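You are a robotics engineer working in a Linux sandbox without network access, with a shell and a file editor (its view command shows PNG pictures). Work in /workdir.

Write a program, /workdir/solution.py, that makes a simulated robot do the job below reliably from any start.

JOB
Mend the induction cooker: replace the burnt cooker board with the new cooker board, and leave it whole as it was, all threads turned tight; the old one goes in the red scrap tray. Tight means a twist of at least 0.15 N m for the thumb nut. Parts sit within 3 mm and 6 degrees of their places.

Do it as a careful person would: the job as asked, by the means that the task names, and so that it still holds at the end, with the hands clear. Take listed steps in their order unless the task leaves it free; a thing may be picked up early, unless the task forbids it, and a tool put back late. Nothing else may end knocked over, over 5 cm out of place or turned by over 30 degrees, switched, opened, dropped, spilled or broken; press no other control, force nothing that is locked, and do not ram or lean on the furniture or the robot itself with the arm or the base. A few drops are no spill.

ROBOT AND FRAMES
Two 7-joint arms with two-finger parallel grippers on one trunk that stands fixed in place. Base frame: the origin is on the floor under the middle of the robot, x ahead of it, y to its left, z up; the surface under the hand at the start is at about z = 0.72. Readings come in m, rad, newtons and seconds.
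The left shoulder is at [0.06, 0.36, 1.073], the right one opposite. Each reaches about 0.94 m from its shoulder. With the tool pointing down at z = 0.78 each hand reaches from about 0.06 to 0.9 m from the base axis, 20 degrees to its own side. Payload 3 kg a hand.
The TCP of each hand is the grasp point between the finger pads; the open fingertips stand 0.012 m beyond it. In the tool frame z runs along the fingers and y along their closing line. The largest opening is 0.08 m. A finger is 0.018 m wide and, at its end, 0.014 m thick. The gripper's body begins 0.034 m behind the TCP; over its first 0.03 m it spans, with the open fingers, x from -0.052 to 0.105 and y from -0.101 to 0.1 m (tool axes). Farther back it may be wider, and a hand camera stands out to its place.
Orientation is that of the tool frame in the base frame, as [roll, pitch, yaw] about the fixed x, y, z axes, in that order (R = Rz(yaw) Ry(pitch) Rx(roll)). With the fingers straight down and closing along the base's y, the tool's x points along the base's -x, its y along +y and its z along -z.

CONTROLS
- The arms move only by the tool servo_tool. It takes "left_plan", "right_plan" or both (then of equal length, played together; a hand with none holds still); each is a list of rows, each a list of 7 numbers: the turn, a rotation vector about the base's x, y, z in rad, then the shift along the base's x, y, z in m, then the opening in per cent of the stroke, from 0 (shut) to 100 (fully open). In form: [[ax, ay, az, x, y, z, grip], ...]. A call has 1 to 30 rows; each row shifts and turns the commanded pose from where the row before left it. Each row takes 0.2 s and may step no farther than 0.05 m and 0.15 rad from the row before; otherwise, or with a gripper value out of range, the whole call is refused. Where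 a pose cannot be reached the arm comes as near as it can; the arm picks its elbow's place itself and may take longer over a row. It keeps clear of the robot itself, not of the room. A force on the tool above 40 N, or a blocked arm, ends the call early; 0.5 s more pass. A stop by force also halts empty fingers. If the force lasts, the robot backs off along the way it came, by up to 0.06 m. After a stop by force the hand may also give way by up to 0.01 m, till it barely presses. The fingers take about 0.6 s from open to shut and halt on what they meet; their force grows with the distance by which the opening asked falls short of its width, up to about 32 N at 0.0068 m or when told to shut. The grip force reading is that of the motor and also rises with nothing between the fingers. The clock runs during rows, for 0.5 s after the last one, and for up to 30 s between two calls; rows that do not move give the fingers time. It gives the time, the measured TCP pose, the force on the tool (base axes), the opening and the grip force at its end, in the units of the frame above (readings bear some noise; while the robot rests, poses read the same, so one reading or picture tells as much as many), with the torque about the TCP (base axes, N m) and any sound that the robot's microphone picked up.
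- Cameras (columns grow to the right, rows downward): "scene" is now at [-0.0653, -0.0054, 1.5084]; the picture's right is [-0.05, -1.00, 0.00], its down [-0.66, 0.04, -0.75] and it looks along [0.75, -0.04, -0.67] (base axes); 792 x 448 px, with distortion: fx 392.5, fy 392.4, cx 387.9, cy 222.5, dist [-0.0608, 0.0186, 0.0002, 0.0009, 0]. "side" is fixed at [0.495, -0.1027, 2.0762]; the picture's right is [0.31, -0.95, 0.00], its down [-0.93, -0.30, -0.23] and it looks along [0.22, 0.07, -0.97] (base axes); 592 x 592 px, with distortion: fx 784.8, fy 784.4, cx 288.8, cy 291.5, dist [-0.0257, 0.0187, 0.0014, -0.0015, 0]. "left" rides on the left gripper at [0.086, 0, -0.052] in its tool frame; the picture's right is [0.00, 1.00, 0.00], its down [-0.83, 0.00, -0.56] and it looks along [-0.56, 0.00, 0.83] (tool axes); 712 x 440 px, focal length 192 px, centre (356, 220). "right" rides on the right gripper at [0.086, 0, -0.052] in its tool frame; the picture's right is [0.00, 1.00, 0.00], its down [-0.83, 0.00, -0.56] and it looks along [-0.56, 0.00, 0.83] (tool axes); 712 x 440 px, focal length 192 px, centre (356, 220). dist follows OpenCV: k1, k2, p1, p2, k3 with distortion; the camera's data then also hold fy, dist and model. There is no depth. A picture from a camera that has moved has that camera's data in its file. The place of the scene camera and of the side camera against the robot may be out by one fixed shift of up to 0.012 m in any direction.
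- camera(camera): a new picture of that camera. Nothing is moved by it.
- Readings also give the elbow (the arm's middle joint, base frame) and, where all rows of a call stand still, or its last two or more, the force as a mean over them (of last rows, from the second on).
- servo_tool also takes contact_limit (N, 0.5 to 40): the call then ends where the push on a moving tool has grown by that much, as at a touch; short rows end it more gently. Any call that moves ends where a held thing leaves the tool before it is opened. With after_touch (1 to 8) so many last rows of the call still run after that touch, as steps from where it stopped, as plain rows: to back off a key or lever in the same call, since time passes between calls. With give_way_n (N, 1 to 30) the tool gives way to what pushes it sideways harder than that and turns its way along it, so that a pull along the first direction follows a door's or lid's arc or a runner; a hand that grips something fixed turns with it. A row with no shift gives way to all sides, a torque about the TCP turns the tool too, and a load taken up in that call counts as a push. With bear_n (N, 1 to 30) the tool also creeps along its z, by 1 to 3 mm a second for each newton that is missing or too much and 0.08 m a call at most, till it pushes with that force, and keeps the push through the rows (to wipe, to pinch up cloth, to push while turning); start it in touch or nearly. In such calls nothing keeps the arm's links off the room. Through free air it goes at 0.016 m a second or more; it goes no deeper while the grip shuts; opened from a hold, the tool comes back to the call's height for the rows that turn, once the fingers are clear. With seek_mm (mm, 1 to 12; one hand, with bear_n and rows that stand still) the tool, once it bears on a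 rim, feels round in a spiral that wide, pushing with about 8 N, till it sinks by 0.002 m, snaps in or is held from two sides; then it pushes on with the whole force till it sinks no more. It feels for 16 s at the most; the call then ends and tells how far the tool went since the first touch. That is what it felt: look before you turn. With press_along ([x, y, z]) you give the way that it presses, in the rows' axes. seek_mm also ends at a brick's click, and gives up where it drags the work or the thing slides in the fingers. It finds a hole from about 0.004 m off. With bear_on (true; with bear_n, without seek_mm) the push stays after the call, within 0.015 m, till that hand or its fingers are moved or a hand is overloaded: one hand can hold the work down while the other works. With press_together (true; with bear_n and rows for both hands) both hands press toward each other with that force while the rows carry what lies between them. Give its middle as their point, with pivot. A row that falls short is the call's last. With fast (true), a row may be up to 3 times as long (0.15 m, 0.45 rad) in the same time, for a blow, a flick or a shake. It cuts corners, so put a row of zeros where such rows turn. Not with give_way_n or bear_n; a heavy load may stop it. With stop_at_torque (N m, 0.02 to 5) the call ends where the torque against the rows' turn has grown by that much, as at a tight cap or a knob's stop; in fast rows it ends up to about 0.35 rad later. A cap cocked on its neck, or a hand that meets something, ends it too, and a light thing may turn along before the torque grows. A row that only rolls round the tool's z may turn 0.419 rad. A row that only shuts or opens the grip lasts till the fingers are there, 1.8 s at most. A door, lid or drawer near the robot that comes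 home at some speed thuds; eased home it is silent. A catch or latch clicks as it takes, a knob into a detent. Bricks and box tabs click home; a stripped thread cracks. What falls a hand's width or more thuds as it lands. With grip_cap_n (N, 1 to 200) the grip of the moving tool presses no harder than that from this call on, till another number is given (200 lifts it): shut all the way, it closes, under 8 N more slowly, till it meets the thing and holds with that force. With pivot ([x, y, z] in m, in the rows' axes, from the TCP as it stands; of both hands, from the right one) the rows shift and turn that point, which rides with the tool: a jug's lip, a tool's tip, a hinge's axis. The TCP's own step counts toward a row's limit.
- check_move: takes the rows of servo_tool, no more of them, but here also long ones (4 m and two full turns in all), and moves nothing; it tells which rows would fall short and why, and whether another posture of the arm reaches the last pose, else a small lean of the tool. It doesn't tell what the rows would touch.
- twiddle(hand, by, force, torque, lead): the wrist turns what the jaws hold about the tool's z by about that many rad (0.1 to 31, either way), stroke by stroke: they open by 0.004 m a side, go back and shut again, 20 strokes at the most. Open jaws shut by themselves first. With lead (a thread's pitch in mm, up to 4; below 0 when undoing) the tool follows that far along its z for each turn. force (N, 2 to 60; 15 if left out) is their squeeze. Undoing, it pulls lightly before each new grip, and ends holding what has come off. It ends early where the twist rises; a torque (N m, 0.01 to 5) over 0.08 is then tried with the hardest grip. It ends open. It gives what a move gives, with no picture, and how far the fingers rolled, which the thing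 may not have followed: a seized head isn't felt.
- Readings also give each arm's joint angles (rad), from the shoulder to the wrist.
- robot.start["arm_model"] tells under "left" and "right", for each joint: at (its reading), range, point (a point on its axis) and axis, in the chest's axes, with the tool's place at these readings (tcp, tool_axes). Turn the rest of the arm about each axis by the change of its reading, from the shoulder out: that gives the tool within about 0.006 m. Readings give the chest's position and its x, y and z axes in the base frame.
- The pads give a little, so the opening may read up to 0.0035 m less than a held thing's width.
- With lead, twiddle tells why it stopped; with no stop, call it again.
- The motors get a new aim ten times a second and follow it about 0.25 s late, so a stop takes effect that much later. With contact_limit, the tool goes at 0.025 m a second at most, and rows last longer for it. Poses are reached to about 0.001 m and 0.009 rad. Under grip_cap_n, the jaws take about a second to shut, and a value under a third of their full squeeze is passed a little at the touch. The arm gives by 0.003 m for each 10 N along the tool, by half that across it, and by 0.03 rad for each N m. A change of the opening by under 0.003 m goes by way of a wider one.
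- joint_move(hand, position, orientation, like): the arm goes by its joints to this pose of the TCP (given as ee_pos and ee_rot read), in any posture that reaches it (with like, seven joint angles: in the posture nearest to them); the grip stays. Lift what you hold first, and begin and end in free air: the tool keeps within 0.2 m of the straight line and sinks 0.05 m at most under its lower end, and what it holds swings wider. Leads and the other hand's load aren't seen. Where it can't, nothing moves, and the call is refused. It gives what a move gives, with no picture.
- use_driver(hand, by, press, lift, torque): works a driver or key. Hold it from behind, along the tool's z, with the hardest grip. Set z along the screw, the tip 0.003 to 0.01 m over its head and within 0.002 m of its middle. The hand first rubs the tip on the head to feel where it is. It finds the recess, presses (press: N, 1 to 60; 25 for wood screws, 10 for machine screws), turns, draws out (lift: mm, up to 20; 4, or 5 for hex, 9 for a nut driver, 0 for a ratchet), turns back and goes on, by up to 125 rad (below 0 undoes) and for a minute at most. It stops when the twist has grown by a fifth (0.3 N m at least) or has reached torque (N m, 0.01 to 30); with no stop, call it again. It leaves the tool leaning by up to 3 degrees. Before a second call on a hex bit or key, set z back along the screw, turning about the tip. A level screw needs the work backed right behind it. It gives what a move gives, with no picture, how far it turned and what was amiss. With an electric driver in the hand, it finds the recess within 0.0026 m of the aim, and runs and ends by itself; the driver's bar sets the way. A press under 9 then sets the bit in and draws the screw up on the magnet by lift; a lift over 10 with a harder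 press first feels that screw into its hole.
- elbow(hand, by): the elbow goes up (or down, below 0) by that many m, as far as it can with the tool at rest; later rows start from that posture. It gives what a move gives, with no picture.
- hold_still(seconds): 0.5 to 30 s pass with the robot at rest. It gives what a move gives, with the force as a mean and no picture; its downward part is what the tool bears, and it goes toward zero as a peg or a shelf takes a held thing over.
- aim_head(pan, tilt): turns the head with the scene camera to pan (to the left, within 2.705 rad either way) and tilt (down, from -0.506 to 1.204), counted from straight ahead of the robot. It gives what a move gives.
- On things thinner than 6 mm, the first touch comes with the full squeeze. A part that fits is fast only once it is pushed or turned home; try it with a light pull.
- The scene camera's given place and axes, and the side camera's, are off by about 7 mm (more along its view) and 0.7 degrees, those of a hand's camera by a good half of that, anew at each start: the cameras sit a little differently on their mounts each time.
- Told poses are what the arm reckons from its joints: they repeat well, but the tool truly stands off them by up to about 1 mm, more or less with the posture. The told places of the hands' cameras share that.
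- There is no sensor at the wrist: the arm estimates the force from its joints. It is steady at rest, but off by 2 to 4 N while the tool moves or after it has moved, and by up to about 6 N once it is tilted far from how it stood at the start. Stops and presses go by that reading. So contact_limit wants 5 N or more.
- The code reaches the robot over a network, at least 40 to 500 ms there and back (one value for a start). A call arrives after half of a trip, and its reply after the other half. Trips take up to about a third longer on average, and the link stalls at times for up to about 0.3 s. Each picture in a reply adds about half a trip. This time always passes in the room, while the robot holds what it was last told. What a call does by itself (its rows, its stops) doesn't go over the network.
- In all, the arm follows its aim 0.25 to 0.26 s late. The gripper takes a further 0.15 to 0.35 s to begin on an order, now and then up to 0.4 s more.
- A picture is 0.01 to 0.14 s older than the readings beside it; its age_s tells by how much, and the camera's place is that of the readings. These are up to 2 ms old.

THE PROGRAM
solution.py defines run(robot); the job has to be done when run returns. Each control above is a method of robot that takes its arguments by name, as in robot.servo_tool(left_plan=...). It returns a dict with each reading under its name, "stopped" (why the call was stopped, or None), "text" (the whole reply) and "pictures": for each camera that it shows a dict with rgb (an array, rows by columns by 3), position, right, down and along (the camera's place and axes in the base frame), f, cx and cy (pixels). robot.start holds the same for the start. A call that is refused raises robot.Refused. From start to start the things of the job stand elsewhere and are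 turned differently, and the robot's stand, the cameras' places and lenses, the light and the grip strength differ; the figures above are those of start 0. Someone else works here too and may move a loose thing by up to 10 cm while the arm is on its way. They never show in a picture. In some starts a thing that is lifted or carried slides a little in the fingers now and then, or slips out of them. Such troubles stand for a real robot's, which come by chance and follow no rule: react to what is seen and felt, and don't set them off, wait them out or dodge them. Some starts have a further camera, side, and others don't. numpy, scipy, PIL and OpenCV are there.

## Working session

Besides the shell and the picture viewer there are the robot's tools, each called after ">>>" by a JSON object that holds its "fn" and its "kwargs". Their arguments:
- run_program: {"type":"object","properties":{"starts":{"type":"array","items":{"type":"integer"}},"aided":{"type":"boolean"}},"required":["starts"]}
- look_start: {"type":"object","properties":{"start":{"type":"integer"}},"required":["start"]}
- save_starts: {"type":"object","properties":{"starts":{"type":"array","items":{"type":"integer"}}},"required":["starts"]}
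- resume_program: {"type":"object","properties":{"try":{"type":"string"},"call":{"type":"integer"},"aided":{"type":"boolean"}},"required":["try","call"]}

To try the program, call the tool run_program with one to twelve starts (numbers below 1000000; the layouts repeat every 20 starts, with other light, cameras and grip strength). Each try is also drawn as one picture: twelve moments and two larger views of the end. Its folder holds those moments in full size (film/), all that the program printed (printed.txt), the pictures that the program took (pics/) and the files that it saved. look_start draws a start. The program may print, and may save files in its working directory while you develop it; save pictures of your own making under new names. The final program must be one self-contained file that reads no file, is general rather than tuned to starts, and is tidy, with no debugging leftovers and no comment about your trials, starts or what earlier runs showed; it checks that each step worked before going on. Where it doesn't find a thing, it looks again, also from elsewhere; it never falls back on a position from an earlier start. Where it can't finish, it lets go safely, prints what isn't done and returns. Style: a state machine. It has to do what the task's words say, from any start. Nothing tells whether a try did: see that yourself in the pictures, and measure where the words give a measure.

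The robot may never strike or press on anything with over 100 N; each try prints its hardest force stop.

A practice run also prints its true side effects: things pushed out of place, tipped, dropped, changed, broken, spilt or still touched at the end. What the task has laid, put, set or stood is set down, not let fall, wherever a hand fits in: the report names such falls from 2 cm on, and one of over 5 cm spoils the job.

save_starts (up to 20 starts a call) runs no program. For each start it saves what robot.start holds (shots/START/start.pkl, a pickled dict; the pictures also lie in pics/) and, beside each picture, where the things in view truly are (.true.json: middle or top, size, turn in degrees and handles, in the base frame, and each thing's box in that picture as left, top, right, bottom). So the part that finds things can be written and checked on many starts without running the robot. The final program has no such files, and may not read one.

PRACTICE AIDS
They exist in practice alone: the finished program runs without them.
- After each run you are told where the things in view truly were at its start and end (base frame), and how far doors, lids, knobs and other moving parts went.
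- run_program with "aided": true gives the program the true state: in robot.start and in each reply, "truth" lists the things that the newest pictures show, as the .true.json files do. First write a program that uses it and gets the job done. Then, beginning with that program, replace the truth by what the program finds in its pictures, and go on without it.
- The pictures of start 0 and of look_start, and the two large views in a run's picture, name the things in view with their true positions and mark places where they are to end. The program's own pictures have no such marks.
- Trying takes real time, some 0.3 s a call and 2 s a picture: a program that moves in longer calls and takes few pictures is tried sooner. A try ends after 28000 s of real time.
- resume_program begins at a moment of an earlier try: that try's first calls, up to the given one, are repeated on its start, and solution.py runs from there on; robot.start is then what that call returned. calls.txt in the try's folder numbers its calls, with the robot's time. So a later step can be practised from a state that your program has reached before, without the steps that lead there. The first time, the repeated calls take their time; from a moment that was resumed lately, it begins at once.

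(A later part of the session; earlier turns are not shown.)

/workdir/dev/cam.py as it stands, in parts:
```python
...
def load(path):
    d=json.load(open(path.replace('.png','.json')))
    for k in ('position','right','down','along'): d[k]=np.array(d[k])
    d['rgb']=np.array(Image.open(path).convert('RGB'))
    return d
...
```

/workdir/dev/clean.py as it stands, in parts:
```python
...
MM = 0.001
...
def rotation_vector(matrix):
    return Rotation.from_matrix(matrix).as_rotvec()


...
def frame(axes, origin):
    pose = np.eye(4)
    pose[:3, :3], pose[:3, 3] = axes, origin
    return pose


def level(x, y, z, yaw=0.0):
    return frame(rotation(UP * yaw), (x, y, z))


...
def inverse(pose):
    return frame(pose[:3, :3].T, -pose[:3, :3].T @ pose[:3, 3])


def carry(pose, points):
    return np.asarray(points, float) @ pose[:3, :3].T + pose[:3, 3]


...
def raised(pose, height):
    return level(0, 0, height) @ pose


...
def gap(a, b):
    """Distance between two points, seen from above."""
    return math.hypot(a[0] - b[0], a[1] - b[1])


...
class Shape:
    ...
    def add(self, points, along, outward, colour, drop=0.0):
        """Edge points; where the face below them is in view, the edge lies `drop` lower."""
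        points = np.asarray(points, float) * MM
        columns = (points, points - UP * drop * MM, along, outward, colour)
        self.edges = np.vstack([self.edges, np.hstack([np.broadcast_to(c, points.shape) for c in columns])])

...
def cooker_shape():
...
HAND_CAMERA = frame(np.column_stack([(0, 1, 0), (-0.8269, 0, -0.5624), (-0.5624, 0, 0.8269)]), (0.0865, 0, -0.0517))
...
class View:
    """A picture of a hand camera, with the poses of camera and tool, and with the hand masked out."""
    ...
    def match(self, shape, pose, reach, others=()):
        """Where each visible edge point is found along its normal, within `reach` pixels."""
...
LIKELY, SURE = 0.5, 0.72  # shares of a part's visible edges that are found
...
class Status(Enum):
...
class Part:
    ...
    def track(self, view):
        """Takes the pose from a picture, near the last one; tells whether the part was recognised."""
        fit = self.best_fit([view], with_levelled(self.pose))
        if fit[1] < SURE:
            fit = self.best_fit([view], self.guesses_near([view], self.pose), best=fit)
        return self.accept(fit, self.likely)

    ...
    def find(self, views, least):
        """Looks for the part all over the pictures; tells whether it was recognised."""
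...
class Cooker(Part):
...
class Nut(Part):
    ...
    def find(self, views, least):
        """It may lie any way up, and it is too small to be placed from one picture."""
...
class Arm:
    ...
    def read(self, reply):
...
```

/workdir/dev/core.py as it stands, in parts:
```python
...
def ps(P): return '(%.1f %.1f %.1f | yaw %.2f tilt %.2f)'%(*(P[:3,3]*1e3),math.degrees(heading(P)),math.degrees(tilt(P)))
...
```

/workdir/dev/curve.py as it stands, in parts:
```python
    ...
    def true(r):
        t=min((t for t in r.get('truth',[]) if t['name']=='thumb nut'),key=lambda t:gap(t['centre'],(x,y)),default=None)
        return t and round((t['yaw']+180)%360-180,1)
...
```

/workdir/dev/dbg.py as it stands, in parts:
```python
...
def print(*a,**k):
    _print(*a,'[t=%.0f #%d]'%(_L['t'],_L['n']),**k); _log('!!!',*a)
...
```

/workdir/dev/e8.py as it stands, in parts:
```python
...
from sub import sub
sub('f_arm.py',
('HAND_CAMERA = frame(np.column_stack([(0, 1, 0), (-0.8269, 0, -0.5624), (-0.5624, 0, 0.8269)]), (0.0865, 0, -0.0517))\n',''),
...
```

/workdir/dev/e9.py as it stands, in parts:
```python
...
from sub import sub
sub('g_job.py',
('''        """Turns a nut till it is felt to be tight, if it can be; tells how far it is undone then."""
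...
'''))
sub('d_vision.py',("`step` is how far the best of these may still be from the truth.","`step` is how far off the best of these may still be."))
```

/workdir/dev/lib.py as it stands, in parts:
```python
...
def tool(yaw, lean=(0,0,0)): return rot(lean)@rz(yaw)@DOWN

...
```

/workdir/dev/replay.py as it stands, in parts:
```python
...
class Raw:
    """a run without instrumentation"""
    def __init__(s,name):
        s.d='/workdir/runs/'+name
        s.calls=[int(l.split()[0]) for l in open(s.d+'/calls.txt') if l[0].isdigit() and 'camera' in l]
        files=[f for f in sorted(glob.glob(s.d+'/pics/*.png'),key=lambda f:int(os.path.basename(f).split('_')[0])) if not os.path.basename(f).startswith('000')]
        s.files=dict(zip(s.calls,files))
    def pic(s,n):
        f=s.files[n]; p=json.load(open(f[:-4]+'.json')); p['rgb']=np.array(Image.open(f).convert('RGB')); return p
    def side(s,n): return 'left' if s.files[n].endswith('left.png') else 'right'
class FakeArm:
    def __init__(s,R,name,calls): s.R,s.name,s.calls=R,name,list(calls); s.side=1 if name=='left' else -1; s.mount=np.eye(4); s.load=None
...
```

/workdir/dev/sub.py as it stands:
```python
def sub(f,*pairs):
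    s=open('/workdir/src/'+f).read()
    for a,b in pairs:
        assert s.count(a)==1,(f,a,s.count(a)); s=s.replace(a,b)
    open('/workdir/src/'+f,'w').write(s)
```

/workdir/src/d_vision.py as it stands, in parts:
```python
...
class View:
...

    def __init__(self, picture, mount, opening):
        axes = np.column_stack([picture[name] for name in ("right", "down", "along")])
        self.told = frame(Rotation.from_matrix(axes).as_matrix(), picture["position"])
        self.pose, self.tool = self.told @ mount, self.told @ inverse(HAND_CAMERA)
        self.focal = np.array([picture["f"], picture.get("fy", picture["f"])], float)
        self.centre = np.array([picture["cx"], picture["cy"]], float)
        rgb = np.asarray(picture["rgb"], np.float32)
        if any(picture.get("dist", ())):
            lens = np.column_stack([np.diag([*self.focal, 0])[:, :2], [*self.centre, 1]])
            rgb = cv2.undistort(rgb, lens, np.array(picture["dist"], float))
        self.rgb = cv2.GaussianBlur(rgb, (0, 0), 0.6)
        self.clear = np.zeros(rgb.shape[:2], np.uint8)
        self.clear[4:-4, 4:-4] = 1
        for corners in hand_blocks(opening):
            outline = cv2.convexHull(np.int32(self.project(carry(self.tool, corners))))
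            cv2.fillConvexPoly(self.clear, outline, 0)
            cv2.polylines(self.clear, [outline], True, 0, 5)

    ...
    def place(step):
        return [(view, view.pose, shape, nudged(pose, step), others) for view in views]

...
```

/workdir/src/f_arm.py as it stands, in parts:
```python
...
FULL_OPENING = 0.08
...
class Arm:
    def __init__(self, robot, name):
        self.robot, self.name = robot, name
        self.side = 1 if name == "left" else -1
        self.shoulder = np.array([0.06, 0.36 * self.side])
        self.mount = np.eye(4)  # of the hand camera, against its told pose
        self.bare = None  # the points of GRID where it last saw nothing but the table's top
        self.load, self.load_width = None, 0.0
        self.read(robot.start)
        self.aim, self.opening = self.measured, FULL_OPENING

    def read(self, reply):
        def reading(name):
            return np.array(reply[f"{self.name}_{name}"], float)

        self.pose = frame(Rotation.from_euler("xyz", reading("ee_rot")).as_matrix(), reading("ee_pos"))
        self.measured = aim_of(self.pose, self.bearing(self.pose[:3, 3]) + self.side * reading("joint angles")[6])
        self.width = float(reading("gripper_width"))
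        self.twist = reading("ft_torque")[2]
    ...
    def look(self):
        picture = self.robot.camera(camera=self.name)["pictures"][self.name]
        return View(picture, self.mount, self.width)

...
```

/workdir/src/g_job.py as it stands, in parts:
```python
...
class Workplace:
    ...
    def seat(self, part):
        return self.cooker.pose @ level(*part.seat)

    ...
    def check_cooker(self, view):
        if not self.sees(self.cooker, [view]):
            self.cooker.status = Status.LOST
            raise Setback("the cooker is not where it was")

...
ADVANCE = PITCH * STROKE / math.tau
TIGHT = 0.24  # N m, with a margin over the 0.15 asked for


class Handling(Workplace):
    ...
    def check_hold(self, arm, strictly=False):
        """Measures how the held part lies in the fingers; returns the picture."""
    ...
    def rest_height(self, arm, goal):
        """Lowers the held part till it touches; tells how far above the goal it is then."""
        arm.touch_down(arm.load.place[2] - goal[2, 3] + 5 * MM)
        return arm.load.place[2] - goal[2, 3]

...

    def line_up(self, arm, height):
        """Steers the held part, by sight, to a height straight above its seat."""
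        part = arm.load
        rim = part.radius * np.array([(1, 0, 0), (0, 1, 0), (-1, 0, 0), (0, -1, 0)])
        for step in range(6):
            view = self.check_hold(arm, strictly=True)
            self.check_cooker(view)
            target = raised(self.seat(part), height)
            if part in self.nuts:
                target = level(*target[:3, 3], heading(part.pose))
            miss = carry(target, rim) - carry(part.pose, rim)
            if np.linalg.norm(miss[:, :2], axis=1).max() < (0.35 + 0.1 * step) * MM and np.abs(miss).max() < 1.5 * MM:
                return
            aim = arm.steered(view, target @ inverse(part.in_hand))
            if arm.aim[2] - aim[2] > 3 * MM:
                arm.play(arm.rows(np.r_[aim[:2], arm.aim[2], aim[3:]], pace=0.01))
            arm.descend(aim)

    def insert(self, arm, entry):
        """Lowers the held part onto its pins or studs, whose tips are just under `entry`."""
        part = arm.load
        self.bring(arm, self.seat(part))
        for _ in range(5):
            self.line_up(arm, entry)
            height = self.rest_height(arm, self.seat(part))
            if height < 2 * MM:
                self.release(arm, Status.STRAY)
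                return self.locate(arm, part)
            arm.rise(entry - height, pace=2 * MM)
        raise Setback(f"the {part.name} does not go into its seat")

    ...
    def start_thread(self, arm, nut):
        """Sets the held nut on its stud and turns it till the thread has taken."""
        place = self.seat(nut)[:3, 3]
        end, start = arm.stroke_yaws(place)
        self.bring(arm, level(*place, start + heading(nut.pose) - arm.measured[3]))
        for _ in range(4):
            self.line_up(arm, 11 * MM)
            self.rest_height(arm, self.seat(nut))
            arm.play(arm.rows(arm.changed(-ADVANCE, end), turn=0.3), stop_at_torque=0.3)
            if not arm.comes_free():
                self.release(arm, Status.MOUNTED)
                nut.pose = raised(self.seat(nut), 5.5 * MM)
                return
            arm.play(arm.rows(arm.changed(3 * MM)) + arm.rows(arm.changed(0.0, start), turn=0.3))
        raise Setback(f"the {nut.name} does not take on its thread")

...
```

```bash
cd /workdir && OMP_NUM_THREADS=1 python -c "
exec(open('dev/replay.py').read())
allD=[];tz=[];fs=set();ch=[]
for s in sorted(map(int,os.listdir('shots'))):
    S=pickle.load(open(f'shots/{s}/start.pkl','rb'))
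    for h in ('right','left'):
        T=frame(Rotation.from_euler('xyz',S[h+'_ee_rot']).as_matrix(),S[h+'_ee_pos'])
        p=S['pictures'][h]; fs.add((p['f'],p['cx'],p['cy'],p['rgb'].shape,str(p.get('dist'))))
        v=View(p,np.eye(4),0.08); D=inverse(T)@v.tool
        d=np.r_[D[:3,3],rotation_vector(D[:3,:3])]*1e3; allD.append(d)
        if np.abs(d[:2]).max()>1.8 or abs(d[2])>0.7 or np.abs(d[3:]).max()>4: print(s,h,d.round(1))
    ch.append(S['chest position'])
    for f in glob.glob(f'shots/{s}/pics/*scene.true.json'):
        J=json.load(open(f)); J=J if isinstance(J,list) else J.get('things',J)
        tz+= [t['foot_top_z'][0] for t in J if 'induction' in t['name']]
print(len(allD),fs,np.ptp(ch,axis=0),min(tz),max(tz))
"
```

```text
302 right [-2.8  0.3  5.   0.1 -0.4  0.8]
304 left [-2.6 -0.4  3.5  0.2 -1.1 -1.8]
5007 right [-0.3 -0.4  1.5  0.5 -0.1 -0. ]
5028 right [-2.7  0.4  2.9  0.4  0.3  0.7]
5049 left [-1.  -0.5  1.3 -0.5 -0.1 -0.4]
5062 left [-1.  -0.3  1.1  2.   0.6 -1.7]
224 {(191.6, 356.0, 220.0, (440, 712, 3), 'None')} [0.0006 0.0007 0.0006] 0.72 0.72
```

```bash
cd /workdir && cat > /tmp/t.py <<'EOF'
exec(open('/workdir/dev/replay.py').read())
import re,ast
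E=[];E2=[];E3=[]
for d in sorted(glob.glob('runs/032_start*')+glob.glob('runs/027_start*')):
    R=Raw(os.path.basename(d)); pos={}; cal=[]
    for l in open(R.d+'/dbg.txt'):
        m=re.match(r'\s*[\d.]+ #(\d+)\s+\. (\w) (\d+) (\[.*?\])',l)
        if m: pos[int(m[1])]=(m[2],np.array(ast.literal_eval(m[4])),int(m[3]))
        if '> calibrate' in l: cal.append(int(l.split()[1][1:]))
    for c,h in zip(cal,'rl'):
        ns=[n for n in R.calls if n>c][:5]; A=[np.eye(5)*.1];b=[np.zeros(5)];loc=[]
        for n in ns:
            k=n-1
            if pos[k][0]!=h or pos[k][2]==0: continue
            p=json.load(open(R.files[n][:-4]+'.json'))
            T=frame(Rotation.from_matrix(np.column_stack([p[q] for q in('right','down','along')])).as_matrix(),p['position'])@inverse(HAND_CAMERA)
            A.append(np.hstack([T[:3,:3],np.eye(3,2)])); b.append(T[:3,3]*1e3-pos[k][1]); loc.append(T[:3,:3].T@b[-1])
        x=np.linalg.lstsq(np.vstack(A),np.concatenate(b),rcond=None)[0]; E.append(x[:3]); E2.append(np.mean(loc,0)); E3.append(len(loc))
E=np.array(E);E2=np.array(E2)
print(len(E),np.mean(E3),'lstsq rms',np.sqrt((E**2).mean(0)).round(2),'max',np.abs(E).max(0).round(2),'mean rms',np.sqrt((E2**2).mean(0)).round(2),np.abs(E2).max(0).round(2))
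EOF
OMP_NUM_THREADS=1 python /tmp/t.py
for f in runs/032_start*/dbg.txt runs/027_start*/dbg.txt; do awk '/> insert/{f=1;s=""} f&&/< rest_height/{s=s" "$5} f&&/(=====|> locate)/{printf "[%s ]",s; f=0}' $f; echo; done | tr '\n' ' '
```

```text
48 3.2291666666666665 lstsq rms [0.34 0.34 0.33] max [0.89 0.97 0.92] mean rms [0.51 0.5  0.33] [1.42 1.43 0.93]
[ 0.0004 ][ 0.0001 ] [ 0.0002 ][ -0.0000 ] [ 0.0007 ][ 0.0004 ] [ 0.0002 ][ 0.0006 ] [ 0.0007 ][ 0.0003 ] [ 0.0011 ][ -0.0002 ] [ 0.0009 ][ 0.0002 ] [ 0.0003 ][ 0.0003 ] [ 0.0007 ][ 0.0004 ] [ 0.0005 ][ 0.0005 ] [ 0.0007 ][ 0.0002 ] [ ][ 0.0004 ][ 0.0003 ] [ ][ 0.0005 ][ 0.0003 ] [ 0.0004 ][ 0.0004 ] [ ][ 0.0003 ][ 0.0005 ] [ 0.0005 ][ ][ 0.0000 ] [ ][ 0.0003 ][ 0.0005 ] [ ][ 0.0009 ][ 0.0002 ] [ 0.0005 ][ 0.0001 ] [ 0.0004 ][ ][ -0.0001 ] [ 0.0003 ][ 0.0004 ] [ 0.0006 ][ 0.0001 ] [ 0.0009 ][ ][ 0.0000 ] [ 0.0009 ][ 0.0002 ] 
```

```bash
cd /workdir && sed -n 44,60p runs/033_start302/calls.txt | tr '\n' ';'; OMP_NUM_THREADS=1 python -c "
exec(open('dev/replay.py').read())
R=Raw('033_start302')
M,P=pickle.load(open('/tmp/m302.pkl','rb'))
parts=[]; ck=Cooker(parts,'c',cooker_shape(),is_copper); ck.pose=P; ck.status=Status.LOOSE
print()
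for n in R.calls:
    if 40<n<290:
        v=View(R.pic(n),M[R.side(n)],0.04)
        if gap(v.tool[:3,3],ck.place)>0.16: continue
        old=ck.pose
        ok=ck.track(v) or (n<60 and ck.find([v],LIKELY))
        if ok and (gap(old[:3,3],ck.place)>0.001 or n<60): print(n,R.side(n)[0],(v.tool[:3,3]*1e3).round(0),ok,ps(ck.pose))
"
```

```text
44 68.4 s camera;45 71.4 s servo_tool;46 72.2 s elbow;47 73.1 s elbow;48 73.9 s elbow;49 75.9 s servo_tool;50 77.2 s servo_tool;51 82.8 s servo_tool;52 83.9 s servo_tool;53 85.3 s servo_tool;54 88.4 s servo_tool;55 88.5 s camera;56 91.3 s servo_tool;57 91.3 s camera;58 94.3 s servo_tool;59 94.4 s camera;60 97.8 s servo_tool;
44 r [747.  14. 834.] True (744.7 10.3 719.7 | yaw 0.07 tilt 0.03)
55 r [676.  12. 836.] True (673.8 9.2 719.8 | yaw -0.14 tilt 0.02)
59 r [675.  11. 835.] True (673.6 9.4 719.9 | yaw -0.15 tilt 0.04)
72 r [737. -70. 783.] True (670.7 12.4 719.8 | yaw 0.09 tilt 0.05)
80 r [734. -66. 787.] True (667.9 17.0 719.9 | yaw 0.12 tilt 0.05)
94 r [731. -62. 786.] True (664.2 20.8 720.0 | yaw -0.07 tilt 0.03)
99 r [722. -54. 805.] True (660.4 25.7 719.7 | yaw -0.45 tilt 0.06)
126 r [579.  26. 783.] True (658.1 28.0 720.1 | yaw -0.71 tilt 0.11)
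134 r [575.  29. 786.] True (655.5 29.6 720.2 | yaw -1.26 tilt 0.15)
146 r [574.  31. 787.] True (652.5 31.6 720.0 | yaw -1.80 tilt 0.14)
151 r [564.  36. 805.] True (647.6 32.8 719.7 | yaw -2.89 tilt 0.06)
```

```bash
cd /workdir && cat dev/sub.py && python - <<'EOF'
import sys; sys.path.insert(0,'dev')
from sub import sub
sub('d_vision.py',
('''    def __init__(self, picture, mount, opening):
        axes = np.column_stack([picture[name] for name in ("right", "down", "along")])
        self.told = frame(Rotation.from_matrix(axes).as_matrix(), picture["position"])
''','''    def __init__(self, picture, mount, opening, ahead=0.0):
        axes = np.column_stack([picture[name] for name in ("right", "down", "along")])
        self.told = frame(Rotation.from_matrix(axes).as_matrix(), picture["position"]) @ level(0, 0, -ahead)
'''))
sub('f_arm.py',
('''        self.aim, self.opening = self.measured, FULL_OPENING

''','''        self.aim, self.opening = self.measured, FULL_OPENING
        self.ahead = self.camera_shift(robot.start["pictures"][name])

    def camera_shift(self, picture):
        """How far along its view the camera is told to be from its usual place on the tool."""
        shift = (carry(inverse(self.pose), picture["position"])[2] - HAND_CAMERA[2, 3]) / HAND_CAMERA[2, 2]
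        return shift if abs(shift) > 0.8 * MM else 0.0

'''),
("return View(picture, self.mount, self.width)","return View(picture, self.mount, self.width, self.ahead)"))
sub('g_job.py',
('''TIGHT = 0.24  # N m, with a margin over the 0.15 asked for
''','''TIGHT = 0.24  # N m, with a margin over the 0.15 asked for
PROBES = np.array([(0, 0), (0, 0), (1, 0), (-1, 0), (0, 1), (0, -1)]) * MM  # beside a seat, where it is felt for
'''),
('''    def line_up(self, arm, height):
        """Steers the held part, by sight, to a height straight above its seat."""
''','''    def line_up(self, arm, aside, height):
        """Steers the held part, by sight, to a height above its seat."""
'''),
("target = raised(self.seat(part), height)\n","target = level(*aside, height) @ self.seat(part)\n"),
('''        for _ in range(5):
            self.line_up(arm, entry)
            height = self.rest_height(arm, self.seat(part))
            if height < 2 * MM:
''','''        for aside in PROBES:
            self.line_up(arm, aside, entry)
            if self.rest_height(arm, self.seat(part)) > 2 * MM:
                self.check_cooker(self.check_hold(arm))
            height = part.place[2] - self.seat(part)[2, 3]
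            if height < 2 * MM:
'''),
('''        for _ in range(4):
            self.line_up(arm, 11 * MM)
''','''        for aside in PROBES:
            self.line_up(arm, aside, 11 * MM)
'''))
EOF
dev/mk.sh; grep -n "told" src/*.py; OMP_NUM_THREADS=1 python -c "
exec(open('dev/replay.py').read())
class Rb: pass
out=[]
for s in sorted(map(int,os.listdir('shots'))):
    r=Rb(); r.start=pickle.load(open(f'shots/{s}/start.pkl','rb'))
    for h in ('right','left'):
        a=Arm(r,h)
        if a.ahead:
            v=View(r.start['pictures'][h],a.mount,0.08,a.ahead); print(s,h,round(a.ahead*1e3,1),((inverse(a.pose)@v.tool)[:3,3]*1e3).round(1))
"
```

```text
def sub(f,*pairs):
    s=open('/workdir/src/'+f).read()
    for a,b in pairs:
        assert s.count(a)==1,(f,a,s.count(a)); s=s.replace(a,b)
    open('/workdir/src/'+f,'w').write(s)
1798 solution.py
src/d_vision.py:14:        self.told = frame(Rotation.from_matrix(axes).as_matrix(), picture["position"]) @ level(0, 0, -ahead)
src/d_vision.py:15:        self.pose, self.tool = self.told @ mount, self.told @ inverse(HAND_CAMERA)
src/e_part.py:244:        """The two boards are told apart by their colour."""
src/f_arm.py:21:        self.mount = np.eye(4)  # of the hand camera, against its told pose
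src/f_arm.py:29:        """How far along its view the camera is told to be from its usual place on the tool."""
src/g_job.py:118:                system.append(np.hstack([-view.told[:3, :3], np.eye(3, 2)]))
src/g_job.py:125:            return [(view, view.told @ camera, whole.shape, cooker, ()) for view in views]
302 right 6.0 [ 0.6  0.3 -0. ]
304 left 4.3 [-0.1 -0.4 -0.1]
5007 right 1.8 [ 0.7 -0.4 -0. ]
5028 right 3.5 [-0.7  0.4  0. ]
5049 left 1.6 [-0.1 -0.5 -0. ]
5062 left 1.2 [-0.3 -0.3  0.1]
```

>>> {"fn": "run_program", "kwargs": {"starts": [302,304,5028,5007,5049,5062,212,213,215,216,218,219], "aided": true}}

```text
start 302: the program ran to its end; ended at 1201 s after 752 calls; force stops 1, the hardest at 40 N; side effects: none; picture: runs/039_start302/film.png
truly, at the start (base frame, m): new cooker board middle [0.727, -0.207, 0.744], turned 62.0 degrees; heating coil middle [0.757, 0.01, 0.769], turned -90.0 degrees; thumb nut middle [0.808, -0.069, 0.772], turned -90.0 degrees; thumb nut middle [0.808, 0.089, 0.772], turned -90.0 degrees; thumb nut middle [0.663, 0.01, 0.772], turned -90.0 degrees; burnt cooker board middle [0.815, 0.01, 0.744], turned -90.0 degrees; scrap top [0.832, 0.306, 0.724], turned -113.0 degrees; spare board pad middle [0.783, -0.253, 0.725], turned -92.0 degrees; opened induction cooker middle [0.745, 0.01, 0.745], turned -90.0 degrees; red scrap tray middle [0.832, 0.306, 0.731], turned -113.0 degrees
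truly, at the end (base frame, m): new cooker board middle [0.809, 0.008, 0.744], turned -90.0 degrees; heating coil middle [0.752, 0.008, 0.769], turned -90.0 degrees; thumb nut middle [0.803, -0.071, 0.772], turned -2.0 degrees; thumb nut middle [0.803, 0.086, 0.772], turned 0.0 degrees; thumb nut middle [0.658, 0.008, 0.772], turned -146.0 degrees; burnt cooker board middle [0.834, 0.307, 0.738], turned 67.0 degrees; scrap top [0.832, 0.306, 0.724], turned -113.0 degrees; spare board pad middle [0.783, -0.253, 0.725], turned -92.0 degrees; red scrap tray middle [0.832, 0.306, 0.731], turned -113.0 degrees
While trying to turn the front thumb nut tight: stopped in row 7 (right hand): the force on the tool passed its limit at 40 N (the readings are from after the stop) [t=919 #538]
The cooker is mended. [t=1201 #751]

start 304: the program ran to its end; ended at 1206 s after 669 calls; force stops 0; side effects: none; picture: runs/039_start304/film.png
truly, at the start (base frame, m): new cooker board middle [0.816, -0.296, 0.744], turned 33.0 degrees; heating coil middle [0.757, 0.01, 0.769], turned -90.0 degrees; thumb nut middle [0.808, -0.069, 0.772], turned -90.0 degrees; thumb nut middle [0.808, 0.089, 0.772], turned -90.0 degrees; thumb nut middle [0.663, 0.01, 0.772], turned -90.0 degrees; burnt cooker board middle [0.815, 0.01, 0.744], turned -90.0 degrees; scrap top [0.803, 0.277, 0.724], turned -101.0 degrees; spare board pad middle [0.789, -0.257, 0.725], turned -108.0 degrees; opened induction cooker middle [0.745, 0.01, 0.745], turned -90.0 degrees; red scrap tray middle [0.803, 0.277, 0.731], turned -101.0 degrees
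truly, at the end (base frame, m): new cooker board middle [0.812, 0.007, 0.744], turned -91.0 degrees; heating coil middle [0.756, 0.007, 0.769], turned -91.0 degrees; thumb nut middle [0.805, -0.073, 0.772], turned 3.0 degrees; thumb nut middle [0.807, 0.085, 0.772], turned -2.0 degrees; thumb nut middle [0.661, 0.008, 0.772], turned 5.0 degrees; burnt cooker board middle [0.801, 0.276, 0.738], turned -101.0 degrees; scrap top [0.803, 0.277, 0.724], turned -101.0 degrees; spare board pad middle [0.789, -0.257, 0.725], turned -108.0 degrees; red scrap tray middle [0.803, 0.277, 0.731], turned -101.0 degrees
The cooker is mended. [t=1206 #668]

start 5028: the program ran to its end; ended at 1169 s after 702 calls; force stops 0; side effects: none; picture: runs/039_start5028/film.png
truly, at the start (base frame, m): new cooker board middle [0.662, -0.243, 0.741], turned -141.0 degrees; heating coil middle [0.757, 0.01, 0.769], turned -90.0 degrees; thumb nut middle [0.808, -0.069, 0.772], turned -90.0 degrees; thumb nut middle [0.808, 0.089, 0.772], turned -90.0 degrees; thumb nut middle [0.663, 0.01, 0.772], turned -90.0 degrees; burnt cooker board middle [0.815, 0.01, 0.744], turned -90.0 degrees; scrap top [0.779, 0.332, 0.724], turned -105.0 degrees; spare board pad middle [0.763, -0.232, 0.725], turned -105.0 degrees; red scrap tray middle [0.779, 0.332, 0.731], turned -105.0 degrees; opened induction cooker middle [0.745, 0.01, 0.745], turned -90.0 degrees
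truly, at the end (base frame, m): new cooker board middle [0.813, 0.009, 0.744], turned -90.0 degrees; heating coil middle [0.756, 0.008, 0.769], turned -90.0 degrees; thumb nut middle [0.807, -0.07, 0.772], turned -5.0 degrees; thumb nut middle [0.807, 0.087, 0.772], turned 2.0 degrees; thumb nut middle [0.662, 0.009, 0.772], turned 3.0 degrees; burnt cooker board middle [0.78, 0.332, 0.738], turned -105.0 degrees; scrap top [0.779, 0.332, 0.724], turned -105.0 degrees; red scrap tray middle [0.779, 0.332, 0.731], turned -105.0 degrees; spare board pad middle [0.763, -0.232, 0.725], turned -105.0 degrees
The cooker is mended. [t=1168 #701]

start 5007: the program ran to its end; ended at 1430 s after 746 calls; force stops 0; side effects: none; picture: runs/039_start5007/film.png
truly, at the start (base frame, m): new cooker board middle [0.798, -0.409, 0.743], turned 52.0 degrees; heating coil middle [0.757, -0.09, 0.769], turned -90.0 degrees; thumb nut middle [0.808, -0.169, 0.772], turned -90.0 degrees; thumb nut middle [0.808, -0.011, 0.772], turned -90.0 degrees; thumb nut middle [0.663, -0.09, 0.772], turned -90.0 degrees; burnt cooker board middle [0.815, -0.09, 0.744], turned -90.0 degrees; scrap top [0.764, 0.21, 0.724], turned -55.0 degrees; red scrap tray middle [0.764, 0.21, 0.731], turned -55.0 degrees; opened induction cooker middle [0.745, -0.09, 0.745], turned -90.0 degrees
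truly, at the end (base frame, m): new cooker board middle [0.811, -0.093, 0.744], turned -91.0 degrees; heating coil middle [0.755, -0.093, 0.769], turned -91.0 degrees; thumb nut middle [0.804, -0.172, 0.772], turned -10.0 degrees; thumb nut middle [0.806, -0.015, 0.772], turned -5.0 degrees; thumb nut middle [0.66, -0.092, 0.772], turned -6.0 degrees; burnt cooker board middle [0.765, 0.211, 0.738], turned -55.0 degrees; scrap top [0.764, 0.21, 0.724], turned -55.0 degrees; red scrap tray middle [0.764, 0.21, 0.731], turned -55.0 degrees; spare board pad middle [0.844, -0.335, 0.725], turned -110.0 degrees; opened induction cooker middle [0.742, -0.093, 0.745], turned -91.0 degrees
The cooker is mended. [t=1429 #745]

start 5049: the program ran to its end; ended at 1154 s after 682 calls; force stops 0; side effects: none; picture: runs/039_start5049/film.png
truly, at the start (base frame, m): new cooker board middle [0.798, -0.339, 0.744], turned -71.0 degrees; heating coil middle [0.757, 0.01, 0.769], turned -90.0 degrees; thumb nut middle [0.808, -0.069, 0.772], turned -90.0 degrees; thumb nut middle [0.808, 0.089, 0.772], turned -90.0 degrees; thumb nut middle [0.663, 0.01, 0.772], turned -90.0 degrees; burnt cooker board middle [0.815, 0.01, 0.744], turned -90.0 degrees; scrap top [0.794, 0.282, 0.724], turned -113.0 degrees; spare board pad middle [0.792, -0.256, 0.725], turned -113.0 degrees; opened induction cooker middle [0.745, 0.01, 0.745], turned -90.0 degrees; red scrap tray middle [0.794, 0.282, 0.731], turned -113.0 degrees
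truly, at the end (base frame, m): new cooker board middle [0.814, 0.021, 0.744], turned -87.0 degrees; heating coil middle [0.756, 0.017, 0.769], turned -87.0 degrees; thumb nut middle [0.811, -0.059, 0.772], turned 29.0 degrees; thumb nut middle [0.803, 0.099, 0.772], turned -6.0 degrees; thumb nut middle [0.662, 0.013, 0.772], turned 4.0 degrees; burnt cooker board middle [0.793, 0.282, 0.738], turned 66.0 degrees; scrap top [0.794, 0.282, 0.724], turned -113.0 degrees; red scrap tray middle [0.794, 0.282, 0.731], turned -113.0 degrees; spare board pad middle [0.792, -0.256, 0.725], turned -113.0 degrees
While trying to unscrew the right thumb nut: stopped in row 22 (right hand): the held thing left the tool [t=190 #103]
The cooker is mended. [t=1154 #681]

start 5062: the program ran to its end; ended at 1447 s after 802 calls; force stops 0; side effects: none; picture: runs/039_start5062/film.png
truly, at the start (base frame, m): new cooker board middle [0.727, -0.207, 0.744], turned 62.0 degrees; heating coil middle [0.757, 0.01, 0.769], turned -90.0 degrees; thumb nut middle [0.808, -0.069, 0.772], turned -90.0 degrees; thumb nut middle [0.808, 0.089, 0.772], turned -90.0 degrees; thumb nut middle [0.663, 0.01, 0.772], turned -90.0 degrees; burnt cooker board middle [0.815, 0.01, 0.744], turned -90.0 degrees; scrap top [0.832, 0.306, 0.724], turned -113.0 degrees; spare board pad middle [0.783, -0.253, 0.725], turned -92.0 degrees; opened induction cooker middle [0.745, 0.01, 0.745], turned -90.0 degrees; red scrap tray middle [0.832, 0.306, 0.731], turned -113.0 degrees
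truly, at the end (base frame, m): new cooker board middle [0.813, 0.004, 0.744], turned -90.0 degrees; heating coil middle [0.756, 0.004, 0.769], turned -91.0 degrees; thumb nut middle [0.806, -0.075, 0.772], turned 105.0 degrees; thumb nut middle [0.808, 0.083, 0.772], turned -13.0 degrees; thumb nut middle [0.662, 0.006, 0.772], turned -4.0 degrees; burnt cooker board middle [0.834, 0.307, 0.738], turned 66.0 degrees; scrap top [0.832, 0.306, 0.724], turned -113.0 degrees; spare board pad middle [0.783, -0.253, 0.725], turned -92.0 degrees; red scrap tray middle [0.832, 0.306, 0.731], turned -113.0 degrees
While trying to unscrew the right thumb nut: stopped in row 9 (right hand): the held thing left the tool [t=215 #105]
While trying to lift out the coil: stopped in row 8 (left hand): the held thing left the tool [t=514 #247]
The cooker is mended. [t=1447 #801]

start 212: the program ran to its end; ended at 1317 s after 748 calls; force stops 0; side effects: none; picture: runs/039_start212/film.png
truly, at the start (base frame, m): new cooker board middle [0.843, -0.235, 0.744], turned 178.0 degrees; heating coil middle [0.757, 0.01, 0.769], turned -90.0 degrees; thumb nut middle [0.808, -0.069, 0.772], turned -90.0 degrees; thumb nut middle [0.808, 0.089, 0.772], turned -90.0 degrees; thumb nut middle [0.663, 0.01, 0.772], turned -90.0 degrees; burnt cooker board middle [0.815, 0.01, 0.744], turned -90.0 degrees; scrap top [0.816, 0.292, 0.724], turned -106.0 degrees; red scrap tray middle [0.816, 0.292, 0.731], turned -106.0 degrees; opened induction cooker middle [0.745, 0.01, 0.745], turned -90.0 degrees; spare board pad middle [0.861, -0.247, 0.725], turned -82.0 degrees
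truly, at the end (base frame, m): new cooker board middle [0.81, 0.01, 0.744], turned -90.0 degrees; heating coil middle [0.753, 0.009, 0.769], turned -90.0 degrees; thumb nut middle [0.803, -0.069, 0.772], turned -8.0 degrees; thumb nut middle [0.803, 0.088, 0.772], turned 18.0 degrees; thumb nut middle [0.658, 0.009, 0.772], turned -6.0 degrees; burnt cooker board middle [0.815, 0.291, 0.738], turned -107.0 degrees; scrap top [0.816, 0.292, 0.724], turned -106.0 degrees; red scrap tray middle [0.816, 0.292, 0.731], turned -106.0 degrees; spare board pad middle [0.861, -0.247, 0.725], turned -82.0 degrees
While trying to unscrew the left thumb nut: stopped in row 8 (left hand): the held thing left the tool [t=417 #204]
While trying to set the left thumb nut on its thread: the left thumb nut is not where it was [t=597 #312]
The cooker is mended. [t=1317 #747]

start 213: the program ran to its end; ended at 1240 s after 728 calls; force stops 0; side effects: none; picture: runs/039_start213/film.png
truly, at the start (base frame, m): new cooker board middle [0.741, -0.287, 0.744], turned 51.0 degrees; heating coil middle [0.757, 0.01, 0.769], turned -90.0 degrees; thumb nut middle [0.808, -0.069, 0.772], turned -90.0 degrees; thumb nut middle [0.808, 0.089, 0.772], turned -90.0 degrees; thumb nut middle [0.663, 0.01, 0.772], turned -90.0 degrees; burnt cooker board middle [0.815, 0.01, 0.744], turned -90.0 degrees; scrap top [0.777, 0.264, 0.724], turned -97.0 degrees; spare board pad middle [0.801, -0.244, 0.725], turned -87.0 degrees; opened induction cooker middle [0.745, 0.01, 0.745], turned -90.0 degrees; red scrap tray middle [0.777, 0.264, 0.731], turned -97.0 degrees
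truly, at the end (base frame, m): new cooker board middle [0.813, 0.009, 0.744], turned -90.0 degrees; heating coil middle [0.755, 0.009, 0.769], turned -90.0 degrees; thumb nut middle [0.806, -0.071, 0.772], turned -9.0 degrees; thumb nut middle [0.806, 0.087, 0.772], turned -13.0 degrees; thumb nut middle [0.661, 0.008, 0.772], turned 2.0 degrees; burnt cooker board middle [0.776, 0.263, 0.738], turned -98.0 degrees; scrap top [0.777, 0.264, 0.724], turned -97.0 degrees; red scrap tray middle [0.777, 0.264, 0.731], turned -97.0 degrees; spare board pad middle [0.801, -0.244, 0.725], turned -87.0 degrees
While trying to put the coil in its seat: the coil is not where it was [t=601 #322]
The cooker is mended. [t=1240 #727]

start 215: the program ran to its end; ended at 1223 s after 733 calls; force stops 0; side effects: none; picture: runs/039_start215/film.png
truly, at the start (base frame, m): new cooker board middle [0.839, -0.23, 0.744], turned 76.0 degrees; heating coil middle [0.757, 0.01, 0.769], turned -90.0 degrees; thumb nut middle [0.808, -0.069, 0.772], turned -90.0 degrees; thumb nut middle [0.808, 0.089, 0.772], turned -90.0 degrees; thumb nut middle [0.663, 0.01, 0.772], turned -90.0 degrees; burnt cooker board middle [0.815, 0.01, 0.744], turned -90.0 degrees; scrap top [0.849, 0.287, 0.724], turned -100.0 degrees; opened induction cooker middle [0.745, 0.01, 0.745], turned -90.0 degrees
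truly, at the end (base frame, m): new cooker board middle [0.809, 0.004, 0.744], turned -90.0 degrees; heating coil middle [0.752, 0.004, 0.769], turned -91.0 degrees; thumb nut middle [0.802, -0.075, 0.772], turned 1.0 degrees; thumb nut middle [0.803, 0.082, 0.772], turned 3.0 degrees; thumb nut middle [0.657, 0.005, 0.772], turned -2.0 degrees; burnt cooker board middle [0.85, 0.286, 0.738], turned -100.0 degrees; scrap top [0.849, 0.287, 0.724], turned -100.0 degrees; red scrap tray middle [0.849, 0.287, 0.731], turned -100.0 degrees; spare board pad middle [0.867, -0.243, 0.725], turned -100.0 degrees
The cooker is mended. [t=1223 #732]

start 216: the program ran to its end; ended at 1445 s after 697 calls; force stops 0; side effects: none; picture: runs/039_start216/film.png
truly, at the start (base frame, m): new cooker board middle [0.724, -0.247, 0.743], turned 15.0 degrees; heating coil middle [0.757, 0.01, 0.769], turned -90.0 degrees; thumb nut middle [0.808, -0.069, 0.772], turned -90.0 degrees; thumb nut middle [0.808, 0.089, 0.772], turned -90.0 degrees; thumb nut middle [0.663, 0.01, 0.772], turned -90.0 degrees; burnt cooker board middle [0.815, 0.01, 0.744], turned -90.0 degrees; scrap top [0.777, 0.325, 0.724], turned -85.0 degrees; red scrap tray middle [0.777, 0.325, 0.731], turned -85.0 degrees; opened induction cooker middle [0.745, 0.01, 0.745], turned -90.0 degrees; spare board pad middle [0.817, -0.24, 0.725], turned -120.0 degrees
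truly, at the end (base frame, m): new cooker board middle [0.812, 0.005, 0.744], turned -91.0 degrees; heating coil middle [0.755, 0.006, 0.769], turned -91.0 degrees; thumb nut middle [0.804, -0.074, 0.772], turned -10.0 degrees; thumb nut middle [0.808, 0.083, 0.772], turned -1.0 degrees; thumb nut middle [0.661, 0.008, 0.772], turned -5.0 degrees; burnt cooker board middle [0.775, 0.323, 0.738], turned -85.0 degrees; scrap top [0.777, 0.325, 0.724], turned -85.0 degrees; red scrap tray middle [0.777, 0.325, 0.731], turned -85.0 degrees; spare board pad middle [0.817, -0.24, 0.725], turned -120.0 degrees
While trying to put the coil in its seat: the coil is not where it was [t=703 #316]
The cooker is mended. [t=1444 #696]

start 218: the program ran to its end; ended at 1398 s after 703 calls; force stops 0; side effects: none; picture: runs/039_start218/film.png
truly, at the start (base frame, m): new cooker board middle [0.798, -0.226, 0.744], turned 95.0 degrees; heating coil middle [0.757, 0.01, 0.769], turned -90.0 degrees; thumb nut middle [0.808, -0.069, 0.772], turned -90.0 degrees; thumb nut middle [0.808, 0.089, 0.772], turned -90.0 degrees; thumb nut middle [0.663, 0.01, 0.772], turned -90.0 degrees; burnt cooker board middle [0.815, 0.01, 0.744], turned -90.0 degrees; scrap top [0.763, 0.312, 0.724], turned -86.0 degrees; red scrap tray middle [0.763, 0.312, 0.731], turned -86.0 degrees; opened induction cooker middle [0.745, 0.01, 0.745], turned -90.0 degrees
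truly, at the end (base frame, m): new cooker board middle [0.812, 0.01, 0.744], turned -89.0 degrees; heating coil middle [0.754, 0.009, 0.769], turned -89.0 degrees; thumb nut middle [0.806, -0.069, 0.772], turned -11.0 degrees; thumb nut middle [0.804, 0.089, 0.772], turned 53.0 degrees; thumb nut middle [0.66, 0.008, 0.772], turned -1.0 degrees; burnt cooker board middle [0.763, 0.311, 0.738], turned -86.0 degrees; scrap top [0.763, 0.312, 0.724], turned -86.0 degrees; red scrap tray middle [0.763, 0.312, 0.731], turned -86.0 degrees; spare board pad middle [0.829, -0.222, 0.725], turned -96.0 degrees
While trying to unscrew the left thumb nut: stopped in row 8 (left hand): the held thing left the tool [t=440 #201]
The cooker is mended. [t=1397 #702]

start 219: the program ran to its end; ended at 1142 s after 693 calls; force stops 0; side effects: none; picture: runs/039_start219/film.png
truly, at the start (base frame, m): new cooker board middle [0.685, -0.194, 0.741], turned 86.0 degrees; heating coil middle [0.757, 0.01, 0.769], turned -90.0 degrees; thumb nut middle [0.808, -0.069, 0.772], turned -90.0 degrees; thumb nut middle [0.808, 0.089, 0.772], turned -90.0 degrees; thumb nut middle [0.663, 0.01, 0.772], turned -90.0 degrees; burnt cooker board middle [0.815, 0.01, 0.744], turned -90.0 degrees; scrap top [0.797, 0.314, 0.724], turned -100.0 degrees; spare board pad middle [0.769, -0.229, 0.725], turned -92.0 degrees; red scrap tray middle [0.797, 0.314, 0.731], turned -100.0 degrees; opened induction cooker middle [0.745, 0.01, 0.745], turned -90.0 degrees
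truly, at the end (base frame, m): new cooker board middle [0.808, 0.005, 0.744], turned -91.0 degrees; heating coil middle [0.751, 0.006, 0.769], turned -92.0 degrees; thumb nut middle [0.8, -0.074, 0.772], turned -11.0 degrees; thumb nut middle [0.804, 0.084, 0.772], turned -12.0 degrees; thumb nut middle [0.657, 0.008, 0.772], turned 2.0 degrees; burnt cooker board middle [0.796, 0.313, 0.738], turned -100.0 degrees; scrap top [0.797, 0.314, 0.724], turned -100.0 degrees; red scrap tray middle [0.797, 0.314, 0.731], turned -100.0 degrees; spare board pad middle [0.769, -0.229, 0.725], turned -92.0 degrees
While trying to unscrew the front thumb nut: stopped in row 3 (right hand): the held thing left the tool [t=290 #155]
The cooker is mended. [t=1142 #692]
```

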